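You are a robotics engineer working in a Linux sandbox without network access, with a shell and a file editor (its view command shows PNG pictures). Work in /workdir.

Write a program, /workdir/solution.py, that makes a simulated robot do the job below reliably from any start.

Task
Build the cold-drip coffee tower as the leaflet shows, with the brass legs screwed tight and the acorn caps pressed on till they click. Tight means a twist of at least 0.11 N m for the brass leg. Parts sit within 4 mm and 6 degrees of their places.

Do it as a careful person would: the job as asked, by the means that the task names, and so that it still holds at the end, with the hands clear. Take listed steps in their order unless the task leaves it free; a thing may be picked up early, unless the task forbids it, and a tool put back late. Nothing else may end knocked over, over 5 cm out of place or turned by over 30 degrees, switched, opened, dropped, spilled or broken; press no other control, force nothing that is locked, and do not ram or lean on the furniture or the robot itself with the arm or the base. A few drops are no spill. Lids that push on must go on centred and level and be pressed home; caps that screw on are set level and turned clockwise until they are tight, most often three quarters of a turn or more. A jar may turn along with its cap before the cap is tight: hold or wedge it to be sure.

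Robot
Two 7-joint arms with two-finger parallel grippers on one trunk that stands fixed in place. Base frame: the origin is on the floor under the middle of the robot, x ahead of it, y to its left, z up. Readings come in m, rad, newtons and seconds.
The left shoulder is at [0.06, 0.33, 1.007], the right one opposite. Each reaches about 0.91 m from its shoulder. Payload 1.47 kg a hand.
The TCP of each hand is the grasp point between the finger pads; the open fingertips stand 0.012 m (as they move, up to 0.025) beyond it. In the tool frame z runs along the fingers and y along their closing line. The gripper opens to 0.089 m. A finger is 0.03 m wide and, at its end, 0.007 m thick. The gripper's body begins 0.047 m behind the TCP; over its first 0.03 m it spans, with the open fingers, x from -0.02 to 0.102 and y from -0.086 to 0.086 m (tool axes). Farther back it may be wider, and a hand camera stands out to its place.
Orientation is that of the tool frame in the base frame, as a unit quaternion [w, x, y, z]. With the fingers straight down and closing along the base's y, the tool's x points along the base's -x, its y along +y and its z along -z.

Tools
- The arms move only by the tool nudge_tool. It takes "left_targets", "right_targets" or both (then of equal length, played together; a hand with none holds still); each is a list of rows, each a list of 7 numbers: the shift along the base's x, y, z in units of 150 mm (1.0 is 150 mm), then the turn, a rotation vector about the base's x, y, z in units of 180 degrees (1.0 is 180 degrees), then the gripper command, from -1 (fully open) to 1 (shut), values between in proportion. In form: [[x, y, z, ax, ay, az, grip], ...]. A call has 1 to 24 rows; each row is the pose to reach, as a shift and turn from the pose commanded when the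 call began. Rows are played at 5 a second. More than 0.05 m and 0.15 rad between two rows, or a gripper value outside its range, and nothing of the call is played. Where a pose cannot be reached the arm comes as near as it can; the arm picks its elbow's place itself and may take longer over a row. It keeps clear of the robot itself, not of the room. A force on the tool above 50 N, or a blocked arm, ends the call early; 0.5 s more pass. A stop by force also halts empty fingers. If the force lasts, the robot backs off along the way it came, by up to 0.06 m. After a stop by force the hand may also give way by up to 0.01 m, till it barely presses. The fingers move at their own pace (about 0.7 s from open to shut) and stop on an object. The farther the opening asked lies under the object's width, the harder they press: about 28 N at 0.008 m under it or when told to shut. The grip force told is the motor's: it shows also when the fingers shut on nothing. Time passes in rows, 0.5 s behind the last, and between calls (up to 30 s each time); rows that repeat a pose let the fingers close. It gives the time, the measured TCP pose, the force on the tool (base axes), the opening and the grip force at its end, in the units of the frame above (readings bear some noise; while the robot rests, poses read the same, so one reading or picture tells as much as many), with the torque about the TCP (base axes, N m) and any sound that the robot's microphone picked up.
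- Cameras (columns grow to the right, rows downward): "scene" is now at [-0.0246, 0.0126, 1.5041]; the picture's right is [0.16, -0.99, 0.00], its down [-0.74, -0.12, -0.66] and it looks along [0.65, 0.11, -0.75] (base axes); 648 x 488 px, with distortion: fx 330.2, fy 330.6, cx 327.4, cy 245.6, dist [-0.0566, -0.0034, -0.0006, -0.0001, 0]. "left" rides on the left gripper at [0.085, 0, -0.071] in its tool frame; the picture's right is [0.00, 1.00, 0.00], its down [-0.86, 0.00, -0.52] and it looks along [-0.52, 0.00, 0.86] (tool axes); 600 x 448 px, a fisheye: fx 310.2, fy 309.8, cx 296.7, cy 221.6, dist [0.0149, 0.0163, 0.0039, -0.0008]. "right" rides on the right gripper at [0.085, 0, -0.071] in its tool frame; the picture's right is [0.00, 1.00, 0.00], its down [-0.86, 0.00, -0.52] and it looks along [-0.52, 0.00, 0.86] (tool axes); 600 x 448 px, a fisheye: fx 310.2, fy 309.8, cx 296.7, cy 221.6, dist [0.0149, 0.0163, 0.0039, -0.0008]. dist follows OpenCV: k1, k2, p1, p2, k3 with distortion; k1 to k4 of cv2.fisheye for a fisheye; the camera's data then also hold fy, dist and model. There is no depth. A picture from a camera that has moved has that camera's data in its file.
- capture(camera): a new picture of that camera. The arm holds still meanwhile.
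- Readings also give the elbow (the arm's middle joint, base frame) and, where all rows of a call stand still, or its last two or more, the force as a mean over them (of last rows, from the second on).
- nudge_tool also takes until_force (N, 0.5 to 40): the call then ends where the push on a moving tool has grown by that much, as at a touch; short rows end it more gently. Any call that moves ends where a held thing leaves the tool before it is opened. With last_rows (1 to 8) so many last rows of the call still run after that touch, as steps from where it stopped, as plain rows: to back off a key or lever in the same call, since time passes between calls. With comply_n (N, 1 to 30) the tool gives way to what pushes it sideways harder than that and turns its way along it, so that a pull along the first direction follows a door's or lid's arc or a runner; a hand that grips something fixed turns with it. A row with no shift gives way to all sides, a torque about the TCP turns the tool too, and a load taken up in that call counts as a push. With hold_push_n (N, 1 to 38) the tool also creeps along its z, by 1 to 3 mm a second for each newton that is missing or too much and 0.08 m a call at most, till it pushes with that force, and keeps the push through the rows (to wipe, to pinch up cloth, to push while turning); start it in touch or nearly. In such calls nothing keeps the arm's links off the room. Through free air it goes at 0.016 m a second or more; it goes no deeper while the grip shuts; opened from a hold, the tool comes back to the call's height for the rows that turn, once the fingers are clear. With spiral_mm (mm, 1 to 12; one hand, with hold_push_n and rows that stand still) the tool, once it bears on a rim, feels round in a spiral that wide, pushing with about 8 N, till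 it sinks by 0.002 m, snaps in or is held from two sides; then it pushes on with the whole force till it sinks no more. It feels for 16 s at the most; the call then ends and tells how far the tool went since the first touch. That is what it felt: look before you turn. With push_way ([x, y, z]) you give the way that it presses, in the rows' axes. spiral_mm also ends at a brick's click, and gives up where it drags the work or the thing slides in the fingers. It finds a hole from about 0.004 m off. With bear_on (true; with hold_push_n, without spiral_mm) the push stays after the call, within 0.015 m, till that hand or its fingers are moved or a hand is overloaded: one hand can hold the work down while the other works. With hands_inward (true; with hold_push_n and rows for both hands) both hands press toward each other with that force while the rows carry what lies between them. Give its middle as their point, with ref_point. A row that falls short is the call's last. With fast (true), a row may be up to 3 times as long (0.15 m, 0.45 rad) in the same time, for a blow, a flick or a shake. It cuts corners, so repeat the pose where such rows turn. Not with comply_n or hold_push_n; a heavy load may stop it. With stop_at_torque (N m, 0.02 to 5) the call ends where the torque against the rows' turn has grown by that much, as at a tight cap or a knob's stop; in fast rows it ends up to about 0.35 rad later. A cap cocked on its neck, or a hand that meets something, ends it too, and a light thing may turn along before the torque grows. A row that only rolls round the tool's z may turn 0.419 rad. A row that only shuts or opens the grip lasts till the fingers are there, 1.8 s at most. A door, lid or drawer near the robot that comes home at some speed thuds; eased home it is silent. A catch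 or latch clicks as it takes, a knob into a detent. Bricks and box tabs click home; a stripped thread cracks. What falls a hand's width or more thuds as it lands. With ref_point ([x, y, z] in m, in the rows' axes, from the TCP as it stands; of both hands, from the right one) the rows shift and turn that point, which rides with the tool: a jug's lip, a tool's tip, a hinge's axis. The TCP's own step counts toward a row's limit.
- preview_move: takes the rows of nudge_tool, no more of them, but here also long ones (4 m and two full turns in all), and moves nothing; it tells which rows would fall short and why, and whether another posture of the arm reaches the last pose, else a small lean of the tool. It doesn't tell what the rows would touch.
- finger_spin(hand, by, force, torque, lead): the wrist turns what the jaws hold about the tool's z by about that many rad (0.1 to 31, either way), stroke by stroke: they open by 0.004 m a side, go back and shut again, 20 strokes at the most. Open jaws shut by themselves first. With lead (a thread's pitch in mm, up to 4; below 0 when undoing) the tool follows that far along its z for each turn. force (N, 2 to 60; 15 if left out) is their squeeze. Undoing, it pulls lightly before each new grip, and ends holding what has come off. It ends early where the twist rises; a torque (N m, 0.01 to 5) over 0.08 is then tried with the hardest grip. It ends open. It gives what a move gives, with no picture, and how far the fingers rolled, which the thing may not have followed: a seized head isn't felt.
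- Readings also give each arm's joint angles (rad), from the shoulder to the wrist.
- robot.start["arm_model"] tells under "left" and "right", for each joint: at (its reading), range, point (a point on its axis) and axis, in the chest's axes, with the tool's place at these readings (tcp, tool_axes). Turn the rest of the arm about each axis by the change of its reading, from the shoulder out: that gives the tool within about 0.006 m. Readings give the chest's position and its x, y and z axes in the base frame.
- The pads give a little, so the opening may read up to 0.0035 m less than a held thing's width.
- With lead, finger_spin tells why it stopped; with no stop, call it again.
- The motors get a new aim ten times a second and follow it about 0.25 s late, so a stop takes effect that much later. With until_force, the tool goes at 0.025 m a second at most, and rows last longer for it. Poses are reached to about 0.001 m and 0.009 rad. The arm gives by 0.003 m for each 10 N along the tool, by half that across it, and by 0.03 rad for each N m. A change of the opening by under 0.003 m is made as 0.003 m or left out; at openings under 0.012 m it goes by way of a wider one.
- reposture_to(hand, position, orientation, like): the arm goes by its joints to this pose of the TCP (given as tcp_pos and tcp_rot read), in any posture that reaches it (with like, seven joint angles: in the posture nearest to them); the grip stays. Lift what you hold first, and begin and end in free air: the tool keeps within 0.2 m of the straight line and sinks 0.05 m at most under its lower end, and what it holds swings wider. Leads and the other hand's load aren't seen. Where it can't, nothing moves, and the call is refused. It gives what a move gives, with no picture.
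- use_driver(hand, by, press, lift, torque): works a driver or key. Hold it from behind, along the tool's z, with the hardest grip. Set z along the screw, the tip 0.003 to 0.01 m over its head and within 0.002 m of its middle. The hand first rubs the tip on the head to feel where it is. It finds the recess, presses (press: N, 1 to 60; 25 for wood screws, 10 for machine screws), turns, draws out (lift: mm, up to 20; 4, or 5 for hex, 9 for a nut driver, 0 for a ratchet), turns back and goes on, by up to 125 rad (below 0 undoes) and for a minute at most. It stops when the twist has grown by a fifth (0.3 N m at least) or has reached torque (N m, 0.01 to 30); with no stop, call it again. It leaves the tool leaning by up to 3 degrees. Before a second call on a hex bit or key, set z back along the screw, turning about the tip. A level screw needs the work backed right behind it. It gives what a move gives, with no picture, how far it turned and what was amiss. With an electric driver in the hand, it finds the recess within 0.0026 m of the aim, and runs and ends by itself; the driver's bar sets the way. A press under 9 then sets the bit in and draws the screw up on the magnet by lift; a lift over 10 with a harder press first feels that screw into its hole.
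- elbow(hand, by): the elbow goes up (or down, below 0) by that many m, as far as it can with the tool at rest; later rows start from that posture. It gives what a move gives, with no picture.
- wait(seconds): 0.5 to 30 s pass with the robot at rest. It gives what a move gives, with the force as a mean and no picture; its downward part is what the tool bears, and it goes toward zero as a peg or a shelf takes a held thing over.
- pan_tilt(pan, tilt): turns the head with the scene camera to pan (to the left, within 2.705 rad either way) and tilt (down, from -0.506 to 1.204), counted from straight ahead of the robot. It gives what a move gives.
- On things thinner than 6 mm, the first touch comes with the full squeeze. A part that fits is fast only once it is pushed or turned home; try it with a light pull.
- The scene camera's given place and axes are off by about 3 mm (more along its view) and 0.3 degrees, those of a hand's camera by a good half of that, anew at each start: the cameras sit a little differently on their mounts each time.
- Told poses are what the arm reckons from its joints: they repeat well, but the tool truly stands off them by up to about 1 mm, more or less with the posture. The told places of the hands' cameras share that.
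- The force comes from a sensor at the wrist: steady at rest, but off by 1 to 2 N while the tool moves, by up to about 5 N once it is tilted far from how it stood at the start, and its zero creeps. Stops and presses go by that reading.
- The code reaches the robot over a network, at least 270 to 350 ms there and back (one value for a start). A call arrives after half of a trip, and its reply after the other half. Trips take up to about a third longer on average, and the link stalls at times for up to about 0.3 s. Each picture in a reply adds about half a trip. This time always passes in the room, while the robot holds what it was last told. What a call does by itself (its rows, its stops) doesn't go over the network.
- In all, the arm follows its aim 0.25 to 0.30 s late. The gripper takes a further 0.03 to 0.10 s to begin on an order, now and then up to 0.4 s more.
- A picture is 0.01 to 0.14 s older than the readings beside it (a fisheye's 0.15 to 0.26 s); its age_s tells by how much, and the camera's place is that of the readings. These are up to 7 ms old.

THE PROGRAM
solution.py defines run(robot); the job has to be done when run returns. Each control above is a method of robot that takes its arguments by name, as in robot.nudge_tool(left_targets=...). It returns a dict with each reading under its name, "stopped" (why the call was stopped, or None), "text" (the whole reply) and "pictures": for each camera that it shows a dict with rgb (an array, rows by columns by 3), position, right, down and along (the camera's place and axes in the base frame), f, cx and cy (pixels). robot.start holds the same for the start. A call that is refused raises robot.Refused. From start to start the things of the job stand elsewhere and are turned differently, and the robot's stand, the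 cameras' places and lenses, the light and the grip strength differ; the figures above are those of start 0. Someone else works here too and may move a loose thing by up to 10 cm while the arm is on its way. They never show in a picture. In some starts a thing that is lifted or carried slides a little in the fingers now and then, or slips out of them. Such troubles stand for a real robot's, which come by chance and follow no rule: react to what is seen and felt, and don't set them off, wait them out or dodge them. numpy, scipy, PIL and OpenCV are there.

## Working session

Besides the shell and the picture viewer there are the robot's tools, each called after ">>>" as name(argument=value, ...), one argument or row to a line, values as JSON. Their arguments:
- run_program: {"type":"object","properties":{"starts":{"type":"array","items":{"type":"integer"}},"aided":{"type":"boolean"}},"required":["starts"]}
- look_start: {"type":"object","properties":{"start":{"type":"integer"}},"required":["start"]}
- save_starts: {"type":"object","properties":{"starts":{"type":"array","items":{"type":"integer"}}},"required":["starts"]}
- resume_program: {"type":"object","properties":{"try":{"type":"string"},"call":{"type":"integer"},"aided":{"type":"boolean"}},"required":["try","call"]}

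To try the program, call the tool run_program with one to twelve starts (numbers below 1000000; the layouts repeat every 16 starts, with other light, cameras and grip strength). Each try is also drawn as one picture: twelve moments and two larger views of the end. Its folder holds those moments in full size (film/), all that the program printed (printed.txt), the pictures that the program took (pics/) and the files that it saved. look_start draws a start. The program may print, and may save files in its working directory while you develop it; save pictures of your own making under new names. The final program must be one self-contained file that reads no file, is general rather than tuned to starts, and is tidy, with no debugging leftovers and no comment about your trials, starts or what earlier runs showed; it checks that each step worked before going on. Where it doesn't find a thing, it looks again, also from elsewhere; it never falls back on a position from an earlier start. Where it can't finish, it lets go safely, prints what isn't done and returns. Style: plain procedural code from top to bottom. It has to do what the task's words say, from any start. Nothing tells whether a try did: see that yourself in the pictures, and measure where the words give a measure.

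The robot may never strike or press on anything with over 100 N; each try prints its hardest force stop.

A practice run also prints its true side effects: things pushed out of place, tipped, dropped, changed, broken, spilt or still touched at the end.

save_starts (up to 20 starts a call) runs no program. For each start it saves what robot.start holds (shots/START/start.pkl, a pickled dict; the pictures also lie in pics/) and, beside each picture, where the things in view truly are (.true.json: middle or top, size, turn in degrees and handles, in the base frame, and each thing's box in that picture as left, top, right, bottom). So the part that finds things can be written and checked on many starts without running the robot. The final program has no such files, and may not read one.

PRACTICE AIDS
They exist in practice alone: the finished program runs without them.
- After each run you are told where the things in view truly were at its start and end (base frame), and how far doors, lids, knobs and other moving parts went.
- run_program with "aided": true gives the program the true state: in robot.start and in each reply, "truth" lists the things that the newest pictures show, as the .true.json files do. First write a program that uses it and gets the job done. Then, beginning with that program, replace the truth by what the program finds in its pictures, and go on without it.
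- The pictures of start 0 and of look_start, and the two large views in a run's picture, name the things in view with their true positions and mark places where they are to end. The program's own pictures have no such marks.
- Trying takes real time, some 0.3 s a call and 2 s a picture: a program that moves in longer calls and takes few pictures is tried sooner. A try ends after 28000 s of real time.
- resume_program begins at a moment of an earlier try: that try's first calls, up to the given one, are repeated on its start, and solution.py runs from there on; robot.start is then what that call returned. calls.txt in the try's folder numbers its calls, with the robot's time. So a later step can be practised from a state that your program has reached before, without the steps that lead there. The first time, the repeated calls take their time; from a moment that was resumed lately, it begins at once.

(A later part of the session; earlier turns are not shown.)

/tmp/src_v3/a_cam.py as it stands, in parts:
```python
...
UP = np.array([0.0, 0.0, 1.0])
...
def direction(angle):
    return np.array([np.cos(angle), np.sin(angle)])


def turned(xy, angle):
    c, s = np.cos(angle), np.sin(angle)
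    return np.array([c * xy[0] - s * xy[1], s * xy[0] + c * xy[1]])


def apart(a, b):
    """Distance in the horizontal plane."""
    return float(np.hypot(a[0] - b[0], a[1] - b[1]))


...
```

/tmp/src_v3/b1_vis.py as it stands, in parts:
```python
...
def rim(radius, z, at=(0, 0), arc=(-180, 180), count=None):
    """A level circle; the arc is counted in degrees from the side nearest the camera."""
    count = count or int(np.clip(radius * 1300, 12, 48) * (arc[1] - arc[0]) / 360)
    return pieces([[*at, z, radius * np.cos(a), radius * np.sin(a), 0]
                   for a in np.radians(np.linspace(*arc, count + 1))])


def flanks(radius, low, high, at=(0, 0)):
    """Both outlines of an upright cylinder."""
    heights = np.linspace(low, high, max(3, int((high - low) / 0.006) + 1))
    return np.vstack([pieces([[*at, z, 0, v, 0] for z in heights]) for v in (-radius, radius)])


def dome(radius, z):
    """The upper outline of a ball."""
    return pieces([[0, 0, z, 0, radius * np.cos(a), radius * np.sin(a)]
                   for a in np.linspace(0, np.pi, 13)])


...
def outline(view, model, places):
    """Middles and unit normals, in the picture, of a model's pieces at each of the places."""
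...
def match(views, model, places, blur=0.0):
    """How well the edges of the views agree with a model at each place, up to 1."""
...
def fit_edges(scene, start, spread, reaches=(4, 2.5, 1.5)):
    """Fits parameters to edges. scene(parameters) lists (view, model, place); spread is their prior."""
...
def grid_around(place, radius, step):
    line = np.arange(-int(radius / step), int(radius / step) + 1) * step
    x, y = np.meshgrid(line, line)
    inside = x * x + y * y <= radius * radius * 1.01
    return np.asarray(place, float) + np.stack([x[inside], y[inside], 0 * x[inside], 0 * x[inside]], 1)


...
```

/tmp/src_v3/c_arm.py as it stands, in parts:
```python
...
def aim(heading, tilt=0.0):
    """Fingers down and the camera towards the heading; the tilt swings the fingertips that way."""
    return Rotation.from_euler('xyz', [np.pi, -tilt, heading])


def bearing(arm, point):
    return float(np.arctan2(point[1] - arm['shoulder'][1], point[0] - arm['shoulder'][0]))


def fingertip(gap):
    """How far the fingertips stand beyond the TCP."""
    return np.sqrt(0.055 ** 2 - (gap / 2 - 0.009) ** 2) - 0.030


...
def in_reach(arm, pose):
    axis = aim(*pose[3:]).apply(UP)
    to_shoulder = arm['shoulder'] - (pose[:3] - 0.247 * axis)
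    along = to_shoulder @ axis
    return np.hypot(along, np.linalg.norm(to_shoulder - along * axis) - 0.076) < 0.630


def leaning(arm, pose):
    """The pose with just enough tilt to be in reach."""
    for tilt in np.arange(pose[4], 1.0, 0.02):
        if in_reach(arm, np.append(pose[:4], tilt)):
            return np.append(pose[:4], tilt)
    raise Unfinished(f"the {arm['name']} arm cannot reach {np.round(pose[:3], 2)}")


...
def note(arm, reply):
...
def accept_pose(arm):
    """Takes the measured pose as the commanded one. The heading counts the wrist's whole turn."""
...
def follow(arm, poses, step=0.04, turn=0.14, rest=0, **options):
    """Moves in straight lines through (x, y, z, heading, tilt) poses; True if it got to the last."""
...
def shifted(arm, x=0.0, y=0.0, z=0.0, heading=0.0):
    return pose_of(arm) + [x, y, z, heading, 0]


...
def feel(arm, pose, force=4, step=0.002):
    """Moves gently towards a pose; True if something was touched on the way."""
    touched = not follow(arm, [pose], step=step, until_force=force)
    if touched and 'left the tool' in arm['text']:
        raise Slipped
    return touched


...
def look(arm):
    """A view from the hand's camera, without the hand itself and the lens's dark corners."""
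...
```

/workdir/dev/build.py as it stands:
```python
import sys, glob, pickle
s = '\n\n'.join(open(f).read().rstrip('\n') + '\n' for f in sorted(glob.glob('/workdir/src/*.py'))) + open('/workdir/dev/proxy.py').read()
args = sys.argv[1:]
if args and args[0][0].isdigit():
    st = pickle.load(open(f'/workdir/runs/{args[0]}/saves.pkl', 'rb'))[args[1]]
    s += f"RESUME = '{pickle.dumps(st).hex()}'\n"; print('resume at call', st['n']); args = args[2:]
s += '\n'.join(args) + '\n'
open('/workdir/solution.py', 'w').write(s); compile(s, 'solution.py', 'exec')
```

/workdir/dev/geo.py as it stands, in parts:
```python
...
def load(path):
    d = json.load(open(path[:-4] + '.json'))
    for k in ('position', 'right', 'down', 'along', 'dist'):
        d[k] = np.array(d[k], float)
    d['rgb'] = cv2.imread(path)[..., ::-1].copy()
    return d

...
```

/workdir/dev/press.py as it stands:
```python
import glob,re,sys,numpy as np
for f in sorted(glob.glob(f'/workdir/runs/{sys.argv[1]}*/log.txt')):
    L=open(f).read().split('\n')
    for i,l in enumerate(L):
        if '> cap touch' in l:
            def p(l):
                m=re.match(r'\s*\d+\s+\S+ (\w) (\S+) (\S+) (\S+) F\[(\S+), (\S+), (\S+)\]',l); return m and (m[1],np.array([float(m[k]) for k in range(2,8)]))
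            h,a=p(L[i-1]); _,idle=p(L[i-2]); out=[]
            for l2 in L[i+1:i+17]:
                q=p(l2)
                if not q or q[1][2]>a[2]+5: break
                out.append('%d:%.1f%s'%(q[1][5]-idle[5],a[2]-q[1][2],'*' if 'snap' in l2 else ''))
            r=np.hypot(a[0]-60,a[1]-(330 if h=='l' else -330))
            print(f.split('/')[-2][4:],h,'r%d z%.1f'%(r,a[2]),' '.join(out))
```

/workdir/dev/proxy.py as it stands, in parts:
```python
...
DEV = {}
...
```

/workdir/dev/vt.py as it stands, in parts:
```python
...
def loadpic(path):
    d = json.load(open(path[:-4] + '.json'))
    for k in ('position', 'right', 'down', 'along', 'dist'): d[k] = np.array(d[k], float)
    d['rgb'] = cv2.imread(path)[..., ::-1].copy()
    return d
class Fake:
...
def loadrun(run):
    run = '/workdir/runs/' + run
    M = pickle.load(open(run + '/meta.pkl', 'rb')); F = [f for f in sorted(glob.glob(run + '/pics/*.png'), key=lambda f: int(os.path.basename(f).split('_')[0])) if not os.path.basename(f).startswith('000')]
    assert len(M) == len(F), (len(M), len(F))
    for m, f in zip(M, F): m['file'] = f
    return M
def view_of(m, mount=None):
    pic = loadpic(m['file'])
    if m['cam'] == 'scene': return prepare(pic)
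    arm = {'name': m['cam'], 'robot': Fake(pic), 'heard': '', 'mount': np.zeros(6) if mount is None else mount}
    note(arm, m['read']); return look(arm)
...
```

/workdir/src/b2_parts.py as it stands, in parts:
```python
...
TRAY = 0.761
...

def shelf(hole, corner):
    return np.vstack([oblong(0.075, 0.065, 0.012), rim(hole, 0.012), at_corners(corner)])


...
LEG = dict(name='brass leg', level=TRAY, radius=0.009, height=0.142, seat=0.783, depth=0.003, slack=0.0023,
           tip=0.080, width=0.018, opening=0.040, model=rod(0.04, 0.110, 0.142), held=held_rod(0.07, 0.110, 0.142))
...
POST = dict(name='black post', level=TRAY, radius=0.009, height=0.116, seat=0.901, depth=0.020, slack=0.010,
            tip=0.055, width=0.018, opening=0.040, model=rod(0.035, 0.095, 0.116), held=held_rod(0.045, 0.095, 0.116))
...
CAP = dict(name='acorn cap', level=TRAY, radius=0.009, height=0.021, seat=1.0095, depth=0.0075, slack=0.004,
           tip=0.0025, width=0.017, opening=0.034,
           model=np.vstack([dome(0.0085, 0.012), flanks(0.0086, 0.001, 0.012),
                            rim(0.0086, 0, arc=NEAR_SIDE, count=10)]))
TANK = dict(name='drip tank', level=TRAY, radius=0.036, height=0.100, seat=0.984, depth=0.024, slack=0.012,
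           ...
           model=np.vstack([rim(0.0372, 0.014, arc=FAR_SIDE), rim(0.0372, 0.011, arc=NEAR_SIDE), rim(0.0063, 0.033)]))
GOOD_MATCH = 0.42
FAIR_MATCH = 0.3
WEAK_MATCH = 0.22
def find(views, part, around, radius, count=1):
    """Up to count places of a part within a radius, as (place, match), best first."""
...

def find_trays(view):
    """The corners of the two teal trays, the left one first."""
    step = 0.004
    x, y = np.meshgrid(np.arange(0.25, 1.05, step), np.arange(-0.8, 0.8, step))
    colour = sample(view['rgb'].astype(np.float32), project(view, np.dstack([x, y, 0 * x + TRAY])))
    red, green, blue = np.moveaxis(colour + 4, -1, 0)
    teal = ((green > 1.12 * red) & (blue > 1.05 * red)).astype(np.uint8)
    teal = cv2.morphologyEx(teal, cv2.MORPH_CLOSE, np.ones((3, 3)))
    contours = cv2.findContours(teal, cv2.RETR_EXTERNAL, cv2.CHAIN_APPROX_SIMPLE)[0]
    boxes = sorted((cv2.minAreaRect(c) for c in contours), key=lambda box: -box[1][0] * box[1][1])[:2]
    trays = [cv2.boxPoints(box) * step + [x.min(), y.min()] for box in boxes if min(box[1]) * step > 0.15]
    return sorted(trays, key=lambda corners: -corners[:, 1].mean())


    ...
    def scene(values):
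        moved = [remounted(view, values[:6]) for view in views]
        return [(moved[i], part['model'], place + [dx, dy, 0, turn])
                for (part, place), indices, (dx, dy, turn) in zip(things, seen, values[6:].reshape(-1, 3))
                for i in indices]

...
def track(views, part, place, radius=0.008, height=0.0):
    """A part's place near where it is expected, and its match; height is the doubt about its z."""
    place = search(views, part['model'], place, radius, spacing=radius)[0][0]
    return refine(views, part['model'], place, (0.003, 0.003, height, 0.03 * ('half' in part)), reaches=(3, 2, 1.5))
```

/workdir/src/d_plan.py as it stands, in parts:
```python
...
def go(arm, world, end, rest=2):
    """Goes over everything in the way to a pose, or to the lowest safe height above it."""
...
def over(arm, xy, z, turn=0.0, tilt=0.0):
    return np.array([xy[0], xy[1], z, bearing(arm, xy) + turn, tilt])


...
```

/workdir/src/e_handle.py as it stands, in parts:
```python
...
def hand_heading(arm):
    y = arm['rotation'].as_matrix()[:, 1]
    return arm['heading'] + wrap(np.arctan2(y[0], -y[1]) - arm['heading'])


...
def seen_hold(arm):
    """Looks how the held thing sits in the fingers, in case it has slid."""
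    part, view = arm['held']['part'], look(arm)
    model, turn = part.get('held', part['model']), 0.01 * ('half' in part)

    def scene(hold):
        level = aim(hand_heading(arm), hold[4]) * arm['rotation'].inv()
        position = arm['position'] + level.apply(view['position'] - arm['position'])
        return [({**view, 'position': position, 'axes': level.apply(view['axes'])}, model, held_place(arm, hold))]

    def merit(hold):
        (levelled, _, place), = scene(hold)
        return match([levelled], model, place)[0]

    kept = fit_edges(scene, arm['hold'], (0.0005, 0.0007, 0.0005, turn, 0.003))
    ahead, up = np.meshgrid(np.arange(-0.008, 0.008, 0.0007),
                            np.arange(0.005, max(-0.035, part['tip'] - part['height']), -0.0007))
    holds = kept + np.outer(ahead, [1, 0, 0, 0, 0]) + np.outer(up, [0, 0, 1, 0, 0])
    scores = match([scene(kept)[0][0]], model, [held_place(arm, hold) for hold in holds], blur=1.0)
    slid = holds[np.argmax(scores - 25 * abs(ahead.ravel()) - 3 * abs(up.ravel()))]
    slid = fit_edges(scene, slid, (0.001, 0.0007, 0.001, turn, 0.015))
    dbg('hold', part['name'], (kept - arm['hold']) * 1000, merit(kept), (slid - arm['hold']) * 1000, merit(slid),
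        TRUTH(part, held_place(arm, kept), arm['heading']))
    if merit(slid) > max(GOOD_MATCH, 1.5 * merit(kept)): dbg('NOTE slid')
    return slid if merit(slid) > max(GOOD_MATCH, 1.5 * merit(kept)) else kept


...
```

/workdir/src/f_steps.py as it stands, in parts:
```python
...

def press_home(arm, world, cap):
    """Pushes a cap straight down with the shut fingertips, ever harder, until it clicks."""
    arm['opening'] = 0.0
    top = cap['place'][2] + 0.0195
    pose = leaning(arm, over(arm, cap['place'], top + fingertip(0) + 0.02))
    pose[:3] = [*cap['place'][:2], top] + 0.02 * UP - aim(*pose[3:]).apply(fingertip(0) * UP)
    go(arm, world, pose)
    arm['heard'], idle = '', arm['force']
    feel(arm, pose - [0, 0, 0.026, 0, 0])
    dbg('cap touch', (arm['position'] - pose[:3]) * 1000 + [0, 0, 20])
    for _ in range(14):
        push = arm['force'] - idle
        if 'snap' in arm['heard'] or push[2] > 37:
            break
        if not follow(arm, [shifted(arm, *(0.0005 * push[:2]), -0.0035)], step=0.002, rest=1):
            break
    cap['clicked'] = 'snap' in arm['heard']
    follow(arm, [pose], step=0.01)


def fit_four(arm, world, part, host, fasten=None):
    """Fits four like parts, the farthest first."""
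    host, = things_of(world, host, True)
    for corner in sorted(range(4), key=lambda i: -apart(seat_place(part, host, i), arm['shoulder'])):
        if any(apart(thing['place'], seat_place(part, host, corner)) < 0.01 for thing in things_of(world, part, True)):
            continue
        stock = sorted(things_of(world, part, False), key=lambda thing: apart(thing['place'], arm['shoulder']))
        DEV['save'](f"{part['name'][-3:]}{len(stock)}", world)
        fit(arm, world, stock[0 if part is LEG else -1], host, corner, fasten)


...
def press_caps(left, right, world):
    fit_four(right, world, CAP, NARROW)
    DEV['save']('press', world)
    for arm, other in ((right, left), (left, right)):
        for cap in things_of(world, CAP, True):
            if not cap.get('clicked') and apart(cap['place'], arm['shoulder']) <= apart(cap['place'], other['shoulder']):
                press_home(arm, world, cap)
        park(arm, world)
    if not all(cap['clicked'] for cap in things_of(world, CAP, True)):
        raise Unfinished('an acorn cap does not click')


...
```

```bash
cd /workdir && cat > /tmp/ed.py <<'E'
def sub(f,a,b):
    f='/workdir/src/'+f; s=open(f).read(); assert s.count(a)==1,(f,a,s.count(a)); open(f,'w').write(s.replace(a,b))
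E
python3 - <<'E'
exec(open('/tmp/ed.py').read())
sub('b2_parts.py','''dome(0.0085, 0.012), flanks(0.0086, 0.001, 0.012),
                            rim(0.0086, 0,''','''dome(0.0089, 0.012), flanks(0.0088, 0.001, 0.012),
                            rim(0.0088, 0,''')
sub('e_handle.py','''    kept = fit_edges(scene, arm['hold'],''','''    def pixel(hold):
        return outline(*scene(hold)[0])[0][0].mean(0)

    kept = fit_edges(scene, arm['hold'],''')
sub('e_handle.py','''np.arange(0.005, max(''','''np.arange(0.003, max(''')
sub('e_handle.py','''    if merit(slid) > max(GOOD_MATCH, 1.5 * merit(kept)): dbg('NOTE slid')
    return slid if merit(slid) > max(GOOD_MATCH, 1.5 * merit(kept)) else kept
''','''    has_slid = merit(slid) > max(GOOD_MATCH, 1.5 * merit(kept)) and apart(pixel(slid), pixel(kept)) > 2.5
    if has_slid: dbg('NOTE slid', apart(pixel(slid), pixel(kept)))
    return slid if has_slid else kept
''')
E
cat > /tmp/t25.py <<'E'
exec(open('/workdir/dev/hv.py').read())
LOG=[]
def dbg(*a): LOG.append(a)
for run in ('022_start45','022_start36','022_start43','022_start33','022_start40','022_start34'):
    M=loadrun(run); byn={m['n']:m for m in M}
    S=list(pickle.load(open(f'/workdir/runs/{run}/saves.pkl','rb')).values())[-1]
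    def mk(m):
        name=m['cam']; side=-1
        arm={'name':name,'robot':Fake(loadpic(m['file'])),'heard':'','mount':S['arms'][1]['mount'],'side':side,'shoulder':np.array([0.06,0.33*side,1.007])}
        note(arm,m['read']); accept_pose(arm); return arm
    sig=[]; out=[]
    for l in open(f'/workdir/runs/{run}/log.txt'):
        if ' capture ' in l: m=byn[int(l.split()[0])]
        elif '> sighted acorn' in l: sig.append(m)
        elif '> hold acorn' in l and len(out)<12:
            a=mk(sig[-1]); V=[look(mk(x)) for x in sig[-2:]]
            P,_=track(V,CAP,np.array([*a['position'][:2],TRAY,0]))
            off=P[:3]-a['position']; hold=np.array([turned(off,-hand_heading(a))[0],0,off[2],0,a['tilt']])
            arm=mk(m); arm.update(hold=hold,held={'part':CAP}); LOG.clear()
            h=seen_hold(arm); e=LOG[0]
            out.append('%.2f/%.2f z%.1f%s'%(e[3],e[5],e[4][2],'!' if len(LOG)>1 else ''))
    print(run,' | '.join(out))
E
python3 /tmp/t25.py
```

```text
022_start45 0.58/0.58 z0.3 | 0.60/0.62 z1.3 | 0.68/0.70 z-0.8 | 0.56/0.56 z0.6 | 0.86/0.86 z-0.0 | 0.70/0.71 z-1.1 | 0.76/0.77 z-0.8 | 0.75/0.76 z-0.5
022_start36 0.79/0.80 z1.0 | 0.54/0.54 z1.3 | 0.81/0.81 z0.9 | 0.63/0.64 z1.5 | 0.89/0.88 z-0.6 | 0.82/0.84 z-0.5 | 0.80/0.80 z-0.3 | 0.92/0.92 z-0.7
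022_start43 0.79/0.78 z-0.4 | 0.56/0.58 z1.0 | 0.81/0.80 z-0.8 | 0.69/0.69 z-0.5 | 0.80/0.80 z-0.2 | 0.76/0.76 z-0.2 | 0.65/0.66 z-0.1 | 0.69/0.69 z0.3
022_start33 0.79/0.80 z-0.1 | 0.49/0.50 z1.4 | 0.48/0.49 z1.4 | 0.73/0.73 z0.9 | 0.56/0.59 z2.5 | 0.77/0.77 z-0.5 | 0.64/0.65 z0.4 | 0.80/0.79 z-0.2 | 0.81/0.81 z-0.4 | 0.87/0.88 z-0.9 | 0.77/0.77 z-0.1
022_start40 0.72/0.72 z0.6 | 0.54/0.58 z2.0 | 0.45/0.56 z2.0 | 0.77/0.76 z1.0 | 0.57/0.64 z2.3 | 0.52/0.62 z2.5 | 0.80/0.80 z0.3 | 0.56/0.60 z3.0 | 0.48/0.50 z1.7 | 0.80/0.81 z0.6 | 0.58/0.61 z2.2 | 0.44/0.54 z4.1
022_start34 0.78/0.78 z-0.3 | 0.59/0.63 z2.1 | 0.59/0.64 z1.8 | 0.73/0.73 z-0.3 | 0.58/0.60 z1.7 | 0.50/0.60 z2.5 | 0.72/0.74 z1.3 | 0.52/0.62 z2.6 | 0.39/0.52 z3.0 | 0.74/0.74 z-0.5 | 0.62/0.65 z1.7 | 0.51/0.55 z1.8
```

```bash
cd /workdir && python3 - <<'E'
exec(open('/tmp/ed.py').read())
sub('f_steps.py','''    pose = leaning(arm, over(arm, cap['place'], top + fingertip(0) + 0.02))
    pose[:3] = [*cap['place'][:2], top] + 0.02 * UP - aim(*pose[3:]).apply(fingertip(0) * UP)
''','''    pose = leaning(arm, over(arm, cap['place'], top + fingertip(0) + 0.02, tilt=DEV.get('TILTS', [0] * 9).pop(0)))
    pose[:3] = [*cap['place'][:2], top] + 0.02 * UP - aim(*pose[3:]).apply([DEV.get('EDGE', 0), 0, fingertip(0)])
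''')
sub('f_steps.py','''        if not follow(arm, [shifted(arm, *(0.0005 * push[:2]), -0.0035)], step=0.002, rest=1):
''','''        wanted = DEV.get('LEAN', 0) * np.sin(pose[4]) * (push[2] + 4) * direction(pose[3])
        if not follow(arm, [shifted(arm, *(0.0005 * (push[:2] + wanted)), -0.0035)], step=0.002, rest=1):
''')
E
python3 dev/build.py 022_start40 press "DEV.update(TILTS=[0.3,0.45,0.25,0.6],EDGE=-0.0145); STEPS[-2:]=[]"
```

```text
resume at call 760
```

>>> resume_program(
  try="022_start40",
  call=760,
  aided=true,
)

```text
start 40: the program ran to its end; ended at 2147 s after 38 calls; force stops 0; side effects: none; picture: runs/023_start40/film.png
truly, at the start (base frame, m): coffee tower base middle [0.71, 0.077, 0.77], turned 26.0 degrees; wide-hole shelf middle [0.605, 0.396, 0.785], turned -84.0 degrees; narrow-hole shelf middle [0.768, 0.413, 0.785], turned -84.0 degrees; black post middle [0.567, -0.158, 0.819], turned -87.0 degrees; black post middle [0.647, -0.153, 0.819], turned -87.0 degrees; black post middle [0.727, -0.148, 0.819], turned -87.0 degrees; black post middle [0.807, -0.144, 0.819], turned -87.0 degrees; cold brew carafe middle [0.583, -0.335, 0.801], turned -87.0 degrees; grounds cup middle [0.693, -0.339, 0.795], turned -87.0 degrees; stem filter middle [0.665, -0.255, 0.802], turned -128.0 degrees; drip tank middle [0.812, -0.319, 0.811], turned -87.0 degrees; drip tank lid middle [0.769, -0.22, 0.777], turned -87.0 degrees; brass leg middle [0.581, 0.257, 0.832], turned -84.0 degrees; brass leg middle [0.66, 0.265, 0.832], turned -84.0 degrees; brass leg middle [0.74, 0.273, 0.832], turned -84.0 degrees; brass leg middle [0.819, 0.281, 0.832], turned -84.0 degrees
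truly, at the end (base frame, m): coffee tower base middle [0.604, 0.044, 0.77], turned 26.0 degrees; wide-hole shelf middle [0.604, 0.044, 0.895], turned 27.0 degrees; narrow-hole shelf middle [0.605, 0.044, 1.002], turned -154.0 degrees; black post middle [0.574, -0.025, 0.959], turned -73.0 degrees; black post middle [0.532, 0.062, 0.959], turned -75.0 degrees; black post middle [0.678, 0.026, 0.959], turned -82.0 degrees; black post middle [0.635, 0.112, 0.959], turned -73.0 degrees; cold brew carafe middle [0.604, 0.044, 0.819], turned -63.0 degrees; grounds cup middle [0.604, 0.044, 0.913], turned -40.0 degrees; stem filter middle [0.604, 0.044, 0.924], turned -101.0 degrees; drip tank middle [0.812, -0.319, 0.811], turned -87.0 degrees; drip tank lid middle [0.769, -0.22, 0.777], turned -87.0 degrees; brass leg middle [0.678, 0.026, 0.85], turned -100.0 degrees; brass leg middle [0.573, -0.025, 0.85], turned -109.0 degrees; brass leg middle [0.635, 0.113, 0.85], turned -98.0 degrees; brass leg middle [0.531, 0.061, 0.85], turned -107.0 degrees
The tower is built.
```

```bash
cd /workdir && python3 dev/press.py 023; grep "cap touch" runs/023_start40/log.txt; python3 dev/build.py 022_start40 press "DEV.update(TILTS=[0.3,0.45,0.25,0.6],LEAN=0.45); STEPS[-2:]=[]"
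```

```text
start40 r r604 z1056.6 5:0.1 8:0.2 11:0.2 14:1.3*
start40 l r617 z1057.4 3:0.0 8:0.3 12:0.3 16:0.4 19:0.5 22:1.3*
start40 l r695 z1056.4 3:0.0 8:0.1 11:0.2 15:0.2 17:0.2 22:0.3 25:0.4 28:1.3*
start40 l r540 z1057.3 5:0.1 9:0.2 12:0.3 17:0.4 20:0.5 23:1.2*
     > cap touch [0.8 0.3 0.1]
     > cap touch [ 0.5 -0.4  0.2]
     > cap touch [-0.3  0.2  0.3]
     > cap touch [0.3 0.  0.1]
resume at call 760
```

>>> resume_program(
  try="022_start40",
  call=760,
  aided=true,
)

```text
start 40: the program ran to its end; ended at 2150 s after 40 calls; force stops 0; side effects: none; picture: runs/024_start40/film.png
truly, at the start (base frame, m): coffee tower base middle [0.71, 0.077, 0.77], turned 26.0 degrees; wide-hole shelf middle [0.605, 0.396, 0.785], turned -84.0 degrees; narrow-hole shelf middle [0.768, 0.413, 0.785], turned -84.0 degrees; black post middle [0.567, -0.158, 0.819], turned -87.0 degrees; black post middle [0.647, -0.153, 0.819], turned -87.0 degrees; black post middle [0.727, -0.148, 0.819], turned -87.0 degrees; black post middle [0.807, -0.144, 0.819], turned -87.0 degrees; cold brew carafe middle [0.583, -0.335, 0.801], turned -87.0 degrees; grounds cup middle [0.693, -0.339, 0.795], turned -87.0 degrees; stem filter middle [0.665, -0.255, 0.802], turned -128.0 degrees; drip tank middle [0.812, -0.319, 0.811], turned -87.0 degrees; drip tank lid middle [0.769, -0.22, 0.777], turned -87.0 degrees; brass leg middle [0.581, 0.257, 0.832], turned -84.0 degrees; brass leg middle [0.66, 0.265, 0.832], turned -84.0 degrees; brass leg middle [0.74, 0.273, 0.832], turned -84.0 degrees; brass leg middle [0.819, 0.281, 0.832], turned -84.0 degrees
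truly, at the end (base frame, m): coffee tower base middle [0.604, 0.044, 0.77], turned 26.0 degrees; wide-hole shelf middle [0.604, 0.044, 0.895], turned 27.0 degrees; narrow-hole shelf middle [0.604, 0.044, 1.002], turned -154.0 degrees; black post middle [0.574, -0.025, 0.959], turned -72.0 degrees; black post middle [0.531, 0.062, 0.959], turned -76.0 degrees; black post middle [0.635, 0.112, 0.959], turned -73.0 degrees; cold brew carafe middle [0.604, 0.044, 0.819], turned -63.0 degrees; grounds cup middle [0.604, 0.044, 0.913], turned -40.0 degrees; stem filter middle [0.604, 0.044, 0.924], turned -101.0 degrees; drip tank middle [0.812, -0.319, 0.811], turned -87.0 degrees; drip tank lid middle [0.769, -0.22, 0.777], turned -87.0 degrees; brass leg middle [0.678, 0.026, 0.85], turned -100.0 degrees; brass leg middle [0.573, -0.025, 0.85], turned -109.0 degrees; brass leg middle [0.635, 0.113, 0.85], turned -98.0 degrees; brass leg middle [0.531, 0.061, 0.85], turned -107.0 degrees; acorn cap middle [0.574, -0.025, 1.018], turned -58.0 degrees
The tower is built.
```

```bash
cd /workdir && python3 dev/press.py 024; grep "cap touch" runs/024_start40/log.txt
```

```text
start40 r r590 z1053.4 4:0.3 8:0.6 11:0.8 14:1.6*
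start40 l r604 z1052.2 5:0.3 8:0.6 12:0.4 16:0.6 19:0.5 23:1.5*
start40 l r680 z1053.1 4:-0.1 7:0.1 10:0.4 14:0.5 17:0.5 21:1.4 23:1.4 27:1.4 31:1.5 34:1.7*
start40 l r529 z1050.9 3:0.2 7:0.4 12:0.7 15:0.6 19:0.9 24:1.4*
     > cap touch [0.7 0.2 1.2]
     > cap touch [ 0.8 -0.6  1.4]
     > cap touch [-0.9  0.7  0.6]
     > cap touch [ 0.7 -0.6  1.9]
```

```bash
cd /workdir && python3 - <<'E'
exec(open('/tmp/ed.py').read())
s=open('src/f_steps.py').read()
a=s.index('def press_home'); b=s.index('def fit_four')
s=s[:a]+'''def press_home(arm, world, cap, turn):
    """Pushes a cap straight down with the shut fingertips, ever harder, until it clicks.
    A hand that has to lean bears on the cap's apex with their low edge, so as not to cock it."""
    arm['opening'] = 0.0
    above, heading = cap['place'][:3] + 0.04 * UP, bearing(arm, cap['place']) + turn
    for tilt in (0, *np.arange(0.25, 0.8, 0.05)):
        pose = np.array([*(above - aim(heading, tilt).apply([-0.0145 * (tilt > 0), 0, fingertip(0)])), heading, tilt])
        if in_reach(arm, pose):
            break
    go(arm, world, pose)
    arm['heard'], idle = '', arm['force']
    if feel(arm, pose - [0, 0, 0.028, 0, 0]):
        dbg('cap touch', (arm['position'] - pose[:3]) * 1000 + [0, 0, 20])
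        for _ in range(16):
            push = arm['force'] - idle
            if 'snap' in arm['heard'] or push[2] > 41:
                break
            if not follow(arm, [shifted(arm, *(0.0005 * push[:2]), -0.0035)], step=0.002, rest=1):
                break
    cap['clicked'] = 'snap' in arm['heard']
    follow(arm, [pose], step=0.01)


'''+s[b:]
open('src/f_steps.py','w').write(s)
sub('f_steps.py','''            if not cap.get('clicked') and apart(cap['place'], arm['shoulder']) <= apart(cap['place'], other['shoulder']):
                press_home(arm, world, cap)
''','''            nearer = apart(cap['place'], arm['shoulder']) <= apart(cap['place'], other['shoulder'])
            for turn in (0, 0.4, -0.4):
                if nearer and not cap['clicked']:
                    press_home(arm, world, cap, turn)
''')
import pickle,numpy as np
st=pickle.load(open('shots/2/start.pkl','rb'))
for side in ('left','right'):
    m=st['arm_model'][side]
    for k,v in m.items():
        if k=='joints':
            for j in v: print(side,j)
        else: print(k,v)
E
grep -n "preview" -r dev/*.py | head -5
```

```text
at [1.27688, -0.42412, -0.99501, 2.04064, -0.36006, 1.35856, -2.73528]
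range [[-3.05433, 3.05433], [-2.02458, 2.05949], [-3.05433, 3.05433], [-0.05236, 3.15905], [-3.05433, 3.05433], [-1.65806, 3.10669], [-3.05433, 3.05433]]
point [[0.06, 0.33, 0.0], [0.06, 0.33, 0.0], [0.0251, 0.4454, 0.2671], [0.0748, 0.4332, 0.2788], [0.4073, 0.3204, 0.2767], [0.4073, 0.3204, 0.2767], [0.4769, 0.2904, 0.1796]]
axis [[0.0, 0.0, -1.0], [0.9571, 0.2897, 0.0], [0.1192, -0.3938, -0.9114], [0.2997, 0.8894, -0.3451], [-0.898, 0.3851, 0.2129], [0.394, 0.9191, -0.0009], [0.0025, -0.0001, 1.0]]
slides [False, False, False, False, False, False, False]
tcp [0.4765, 0.2904, 0.0298]
tool_axes [[-1.0, -0.0013, 0.0025], [-0.0013, 1.0, 0.0001], [-0.0025, 0.0001, -1.0]]
at [1.43937, -0.49829, -0.8402, 2.06385, -0.36861, 1.4371, -2.42705]
range [[-3.05433, 3.05433], [-2.02458, 2.05949], [-3.05433, 3.05433], [-0.05236, 3.15905], [-3.05433, 3.05433], [-1.65806, 3.10669], [-3.05433, 3.05433]]
point [[0.06, -0.33, 0.0], [0.06, -0.33, 0.0], [0.0416, -0.4688, 0.2574], [0.0844, -0.4435, 0.2741], [0.3662, -0.2354, 0.2996], [0.3662, -0.2354, 0.2996], [0.4235, -0.1857, 0.2025]]
axis [[0.0, 0.0, 1.0], [-0.9914, 0.131, 0.0], [-0.0626, -0.4739, 0.8784], [-0.5759, 0.736, 0.356], [0.7477, 0.6502, -0.1347], [-0.6563, 0.7545, -0.0012], [-0.0003, -0.0018, -1.0]]
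slides [False, False, False, False, False, False, False]
tcp [0.4234, -0.186, 0.0527]
tool_axes [[-1.0, -0.0014, 0.0003], [-0.0014, 1.0, -0.0018], [-0.0003, -0.0018, -1.0]]
dev/proxy.py:17:            elif name != 'preview_move':
```

View /workdir/runs/022_start34/film.png

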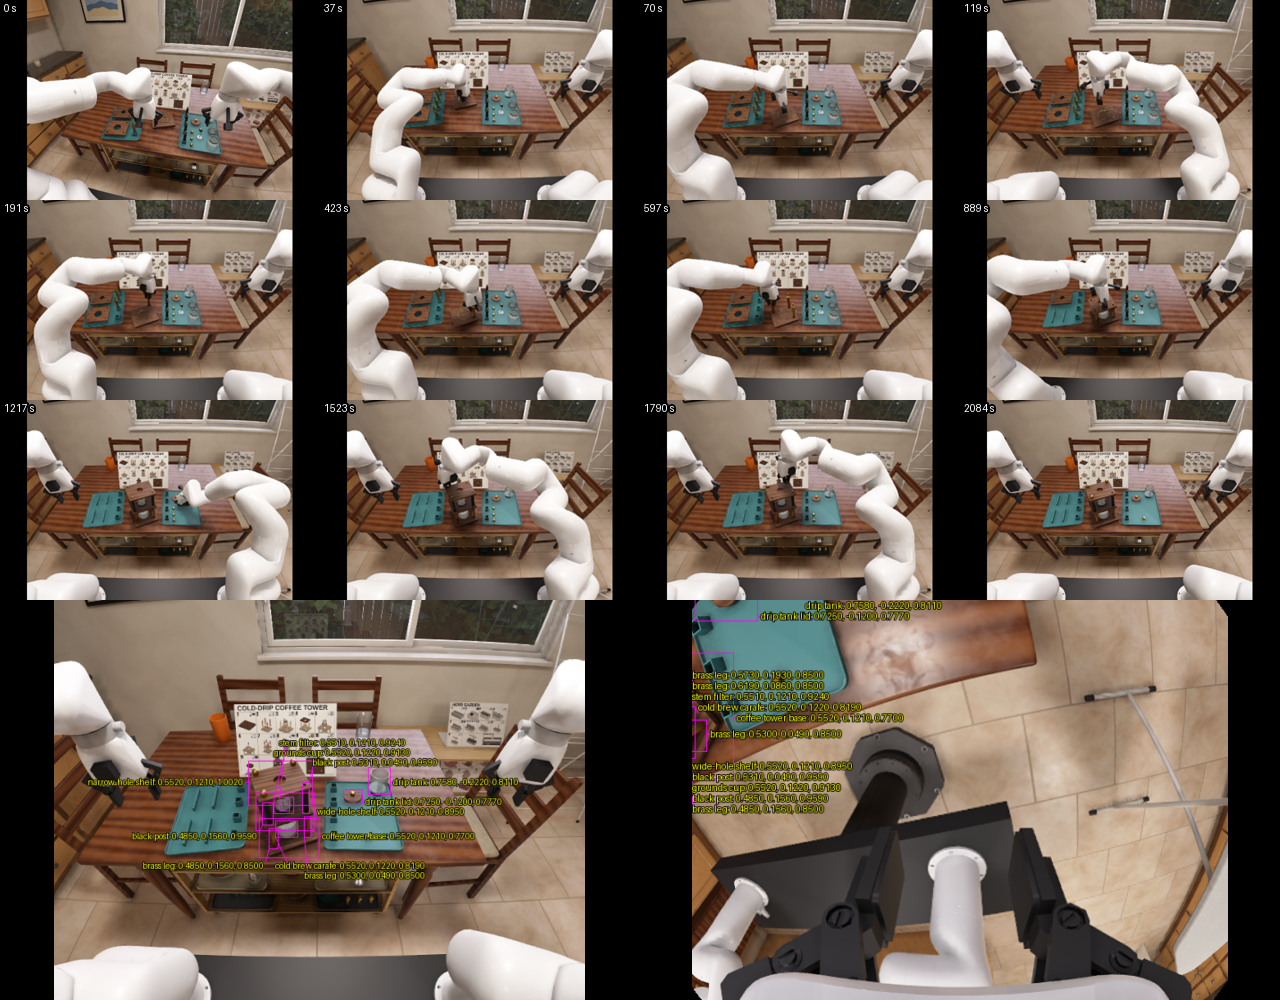

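```bash
cd /workdir && python3 - <<'E'
exec(open('/tmp/ed.py').read())
sub('b2_parts.py','''def shelf(hole, corner):''','''def profile(*stretches):
    """A round part seen from its side, from the (radius, low, high) of its stretches."""
    return np.vstack([np.vstack([flanks(radius, low, high), rim(radius, low, arc=(-70, 70), count=8),
                                 rim(radius, high, arc=(-70, 70), count=8)]) for radius, low, high in stretches])


def shelf(hole, corner):''')
sub('b2_parts.py','''GOOD_MATCH = 0.42
''','''
# Of a part that has toppled: its edges, how far from its foot it is gripped, and the height of its axis there.
LEG.update(side=profile((0.0088, 0, 0.110), (0.0039, 0.114, 0.141)), waist=0.09, axis=0.009)
POST.update(side=profile((0.0088, 0, 0.095), (0.0039, 0.099, 0.115)), waist=0.075, axis=0.009)
CAP.update(side=CAP['model'], waist=0.018, axis=0.009)
GOOD_MATCH = 0.42
''')
sub('b2_parts.py','''def find_trays(view):''','''def laid_flat(views, place):
    """The views as they would be if a part that lies at a place stood upright at the origin.
    The place of a lying part is the point of its axis where it is gripped, and the way its top points."""
    turn = Rotation.from_euler('zy', [-place[3], -np.pi / 2])
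    return [{**view, 'position': turn.apply(view['position'] - place[:3]), 'axes': turn.apply(view['axes'])}
            for view in views]


def track_lying(views, part, place, reaches=(4, 2.5, 1.5)):
    """A lying part's place near the given one, and its match."""
    foot = np.array([0, 0, -part['waist'], 0])
    place = fit_edges(lambda p: [(view, part['side'], foot) for view in laid_flat(views, p)], place,
                      (0.005, 0.005, 0.001, 0.003 / part['height']), reaches)
    return place, float(match(laid_flat(views, place), part['side'], foot)[0])


def find_lying(views, part, around, radius):
    """Places of a lying part on a level within a radius, as (place, match), best first."""
    found, middle = [], part['height'] / 2
    shifts = grid_around(np.zeros(4), radius, min(0.003, radius / 10))
    for yaw in np.linspace(0, 2 * np.pi, int(24 + 500 * part['height']), endpoint=False):
        place = np.array([*around[:2], around[2] + part['axis'], yaw])
        model = part['side'][::1 + len(part['side']) // 30]
        scores = match(laid_flat(views, place), model, shifts[:, [2, 1, 0, 3]] - [0, 0, middle, 0], blur=1.5)
        place[:2] += turned(shifts[scores.argmax(), :2] + [part['waist'] - middle, 0], yaw)
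        found.append((place, scores.max()))
    found = [track_lying(views, part, place) for place, _ in sorted(found, key=lambda item: -item[1])[:12]]
    return sorted(found, key=lambda item: -item[1])


def find_trays(view):''')
E
cat > /tmp/t26.py <<'E'
exec(open('/workdir/dev/vt.py').read())
run='022_start34'; M=loadrun(run); mount=list(pickle.load(open(f'/workdir/runs/{run}/saves.pkl','rb')).values())[-1]['arms'][1]['mount']
def both(idx,at,r):
    V=[view_of(M[i],mount) for i in idx]; t=time.time()
    a=np.array([*at,TRAY,0]); u=find(V,CAP,a,r)[0]; l=find_lying(V,CAP,a,r)
    print(idx,'up',u[0],'%.2f'%u[1],'lying',l[0][0],'%.2f'%l[0][1],[round(x[1],2) for x in l[1:4]],'%.1fs'%(time.time()-t))
for idx in ((185,186),(189,190),(193,194),(187,),(188,),(187,188)): both(idx,(0.529,-0.144),0.02)
both((185,186),(0.513,-0.087),0.125)
print('upright')
L=[l for l in open(f'/workdir/runs/{run}/log.txt')]
for i,l in enumerate(L):
    if 'hunt acorn' in l and '0.5767' in l: k=int(L[i-1].split('#')[1])
for idx in ((k,k+1),(k+2,),(k+3,),(k+2,k+3)): both(idx,(0.576,-0.127),0.02)
for at in ((0.513,-0.087),(0.575,-0.088)): both((k,k+1),at,0.02)
E
python3 /tmp/t26.py
```

```text
(185, 186) up [ 0.5297 -0.1416  0.761   0.    ] 0.65 lying [ 0.5302 -0.1322  0.7693  1.3578] 0.81 [0.81, 0.79, 0.77] 0.6s
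(189, 190) up [ 0.5275 -0.1441  0.761   0.    ] 0.63 lying [ 0.5299 -0.1337  0.7692  1.3659] 0.81 [0.8, 0.79, 0.78] 0.6s
(193, 194) up [ 0.5281 -0.1467  0.761   0.    ] 0.60 lying [ 0.5313 -0.1371  0.7696  1.3321] 0.81 [0.81, 0.8, 0.79] 0.6s
(187,) up [ 0.531  -0.1427  0.761   0.    ] 0.39 lying [ 0.5288 -0.1318  0.7687  1.4892] 0.70 [0.69, 0.69, 0.52] 0.3s
(188,) up [ 0.5305 -0.1425  0.761   0.    ] 0.35 lying [ 0.5274 -0.1323  0.7682  1.5294] 0.72 [0.71, 0.7, 0.61] 0.3s
(187, 188) up [ 0.5313 -0.1426  0.761   0.    ] 0.38 lying [ 0.5289 -0.1317  0.7693  1.4857] 0.67 [0.67, 0.66, 0.62] 0.6s
(185, 186) up [ 0.5293 -0.1417  0.761   0.    ] 0.66 lying [ 0.5301 -0.1323  0.7691  1.3682] 0.81 [0.81, 0.79, 0.78] 3.4s
upright
(167, 168) up [ 0.5759 -0.127   0.761   0.    ] 0.82 lying [ 0.5776 -0.1189  0.7697  1.3628] 0.58 [0.54, 0.54, 0.53] 0.6s
(169,) up [ 0.5754 -0.1276  0.761   0.    ] 0.80 lying [ 0.5743 -0.1208  0.7699  1.5773] 0.51 [0.5, 0.49, 0.48] 0.3s
(170,) up [ 0.5755 -0.1272  0.761   0.    ] 0.69 lying [ 0.5712 -0.1203  0.7699  2.0084] 0.43 [0.42, 0.42, 0.42] 0.3s
(169, 170) up [ 0.5755 -0.1272  0.761   0.    ] 0.74 lying [ 0.5865 -0.132   0.7691  5.8308] 0.46 [0.45, 0.45, 0.44] 0.6s
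(167, 168) up [ 0.5126 -0.0872  0.761   0.    ] 0.85 lying [ 0.521  -0.0881  0.7699  6.0774] 0.60 [0.6, 0.59, 0.59] 0.6s
(167, 168) up [ 0.5612 -0.0887  0.761   0.    ] 0.83 lying [ 0.5686 -0.0919  0.7701  5.8552] 0.54 [0.52, 0.52, 0.51] 0.7s
```

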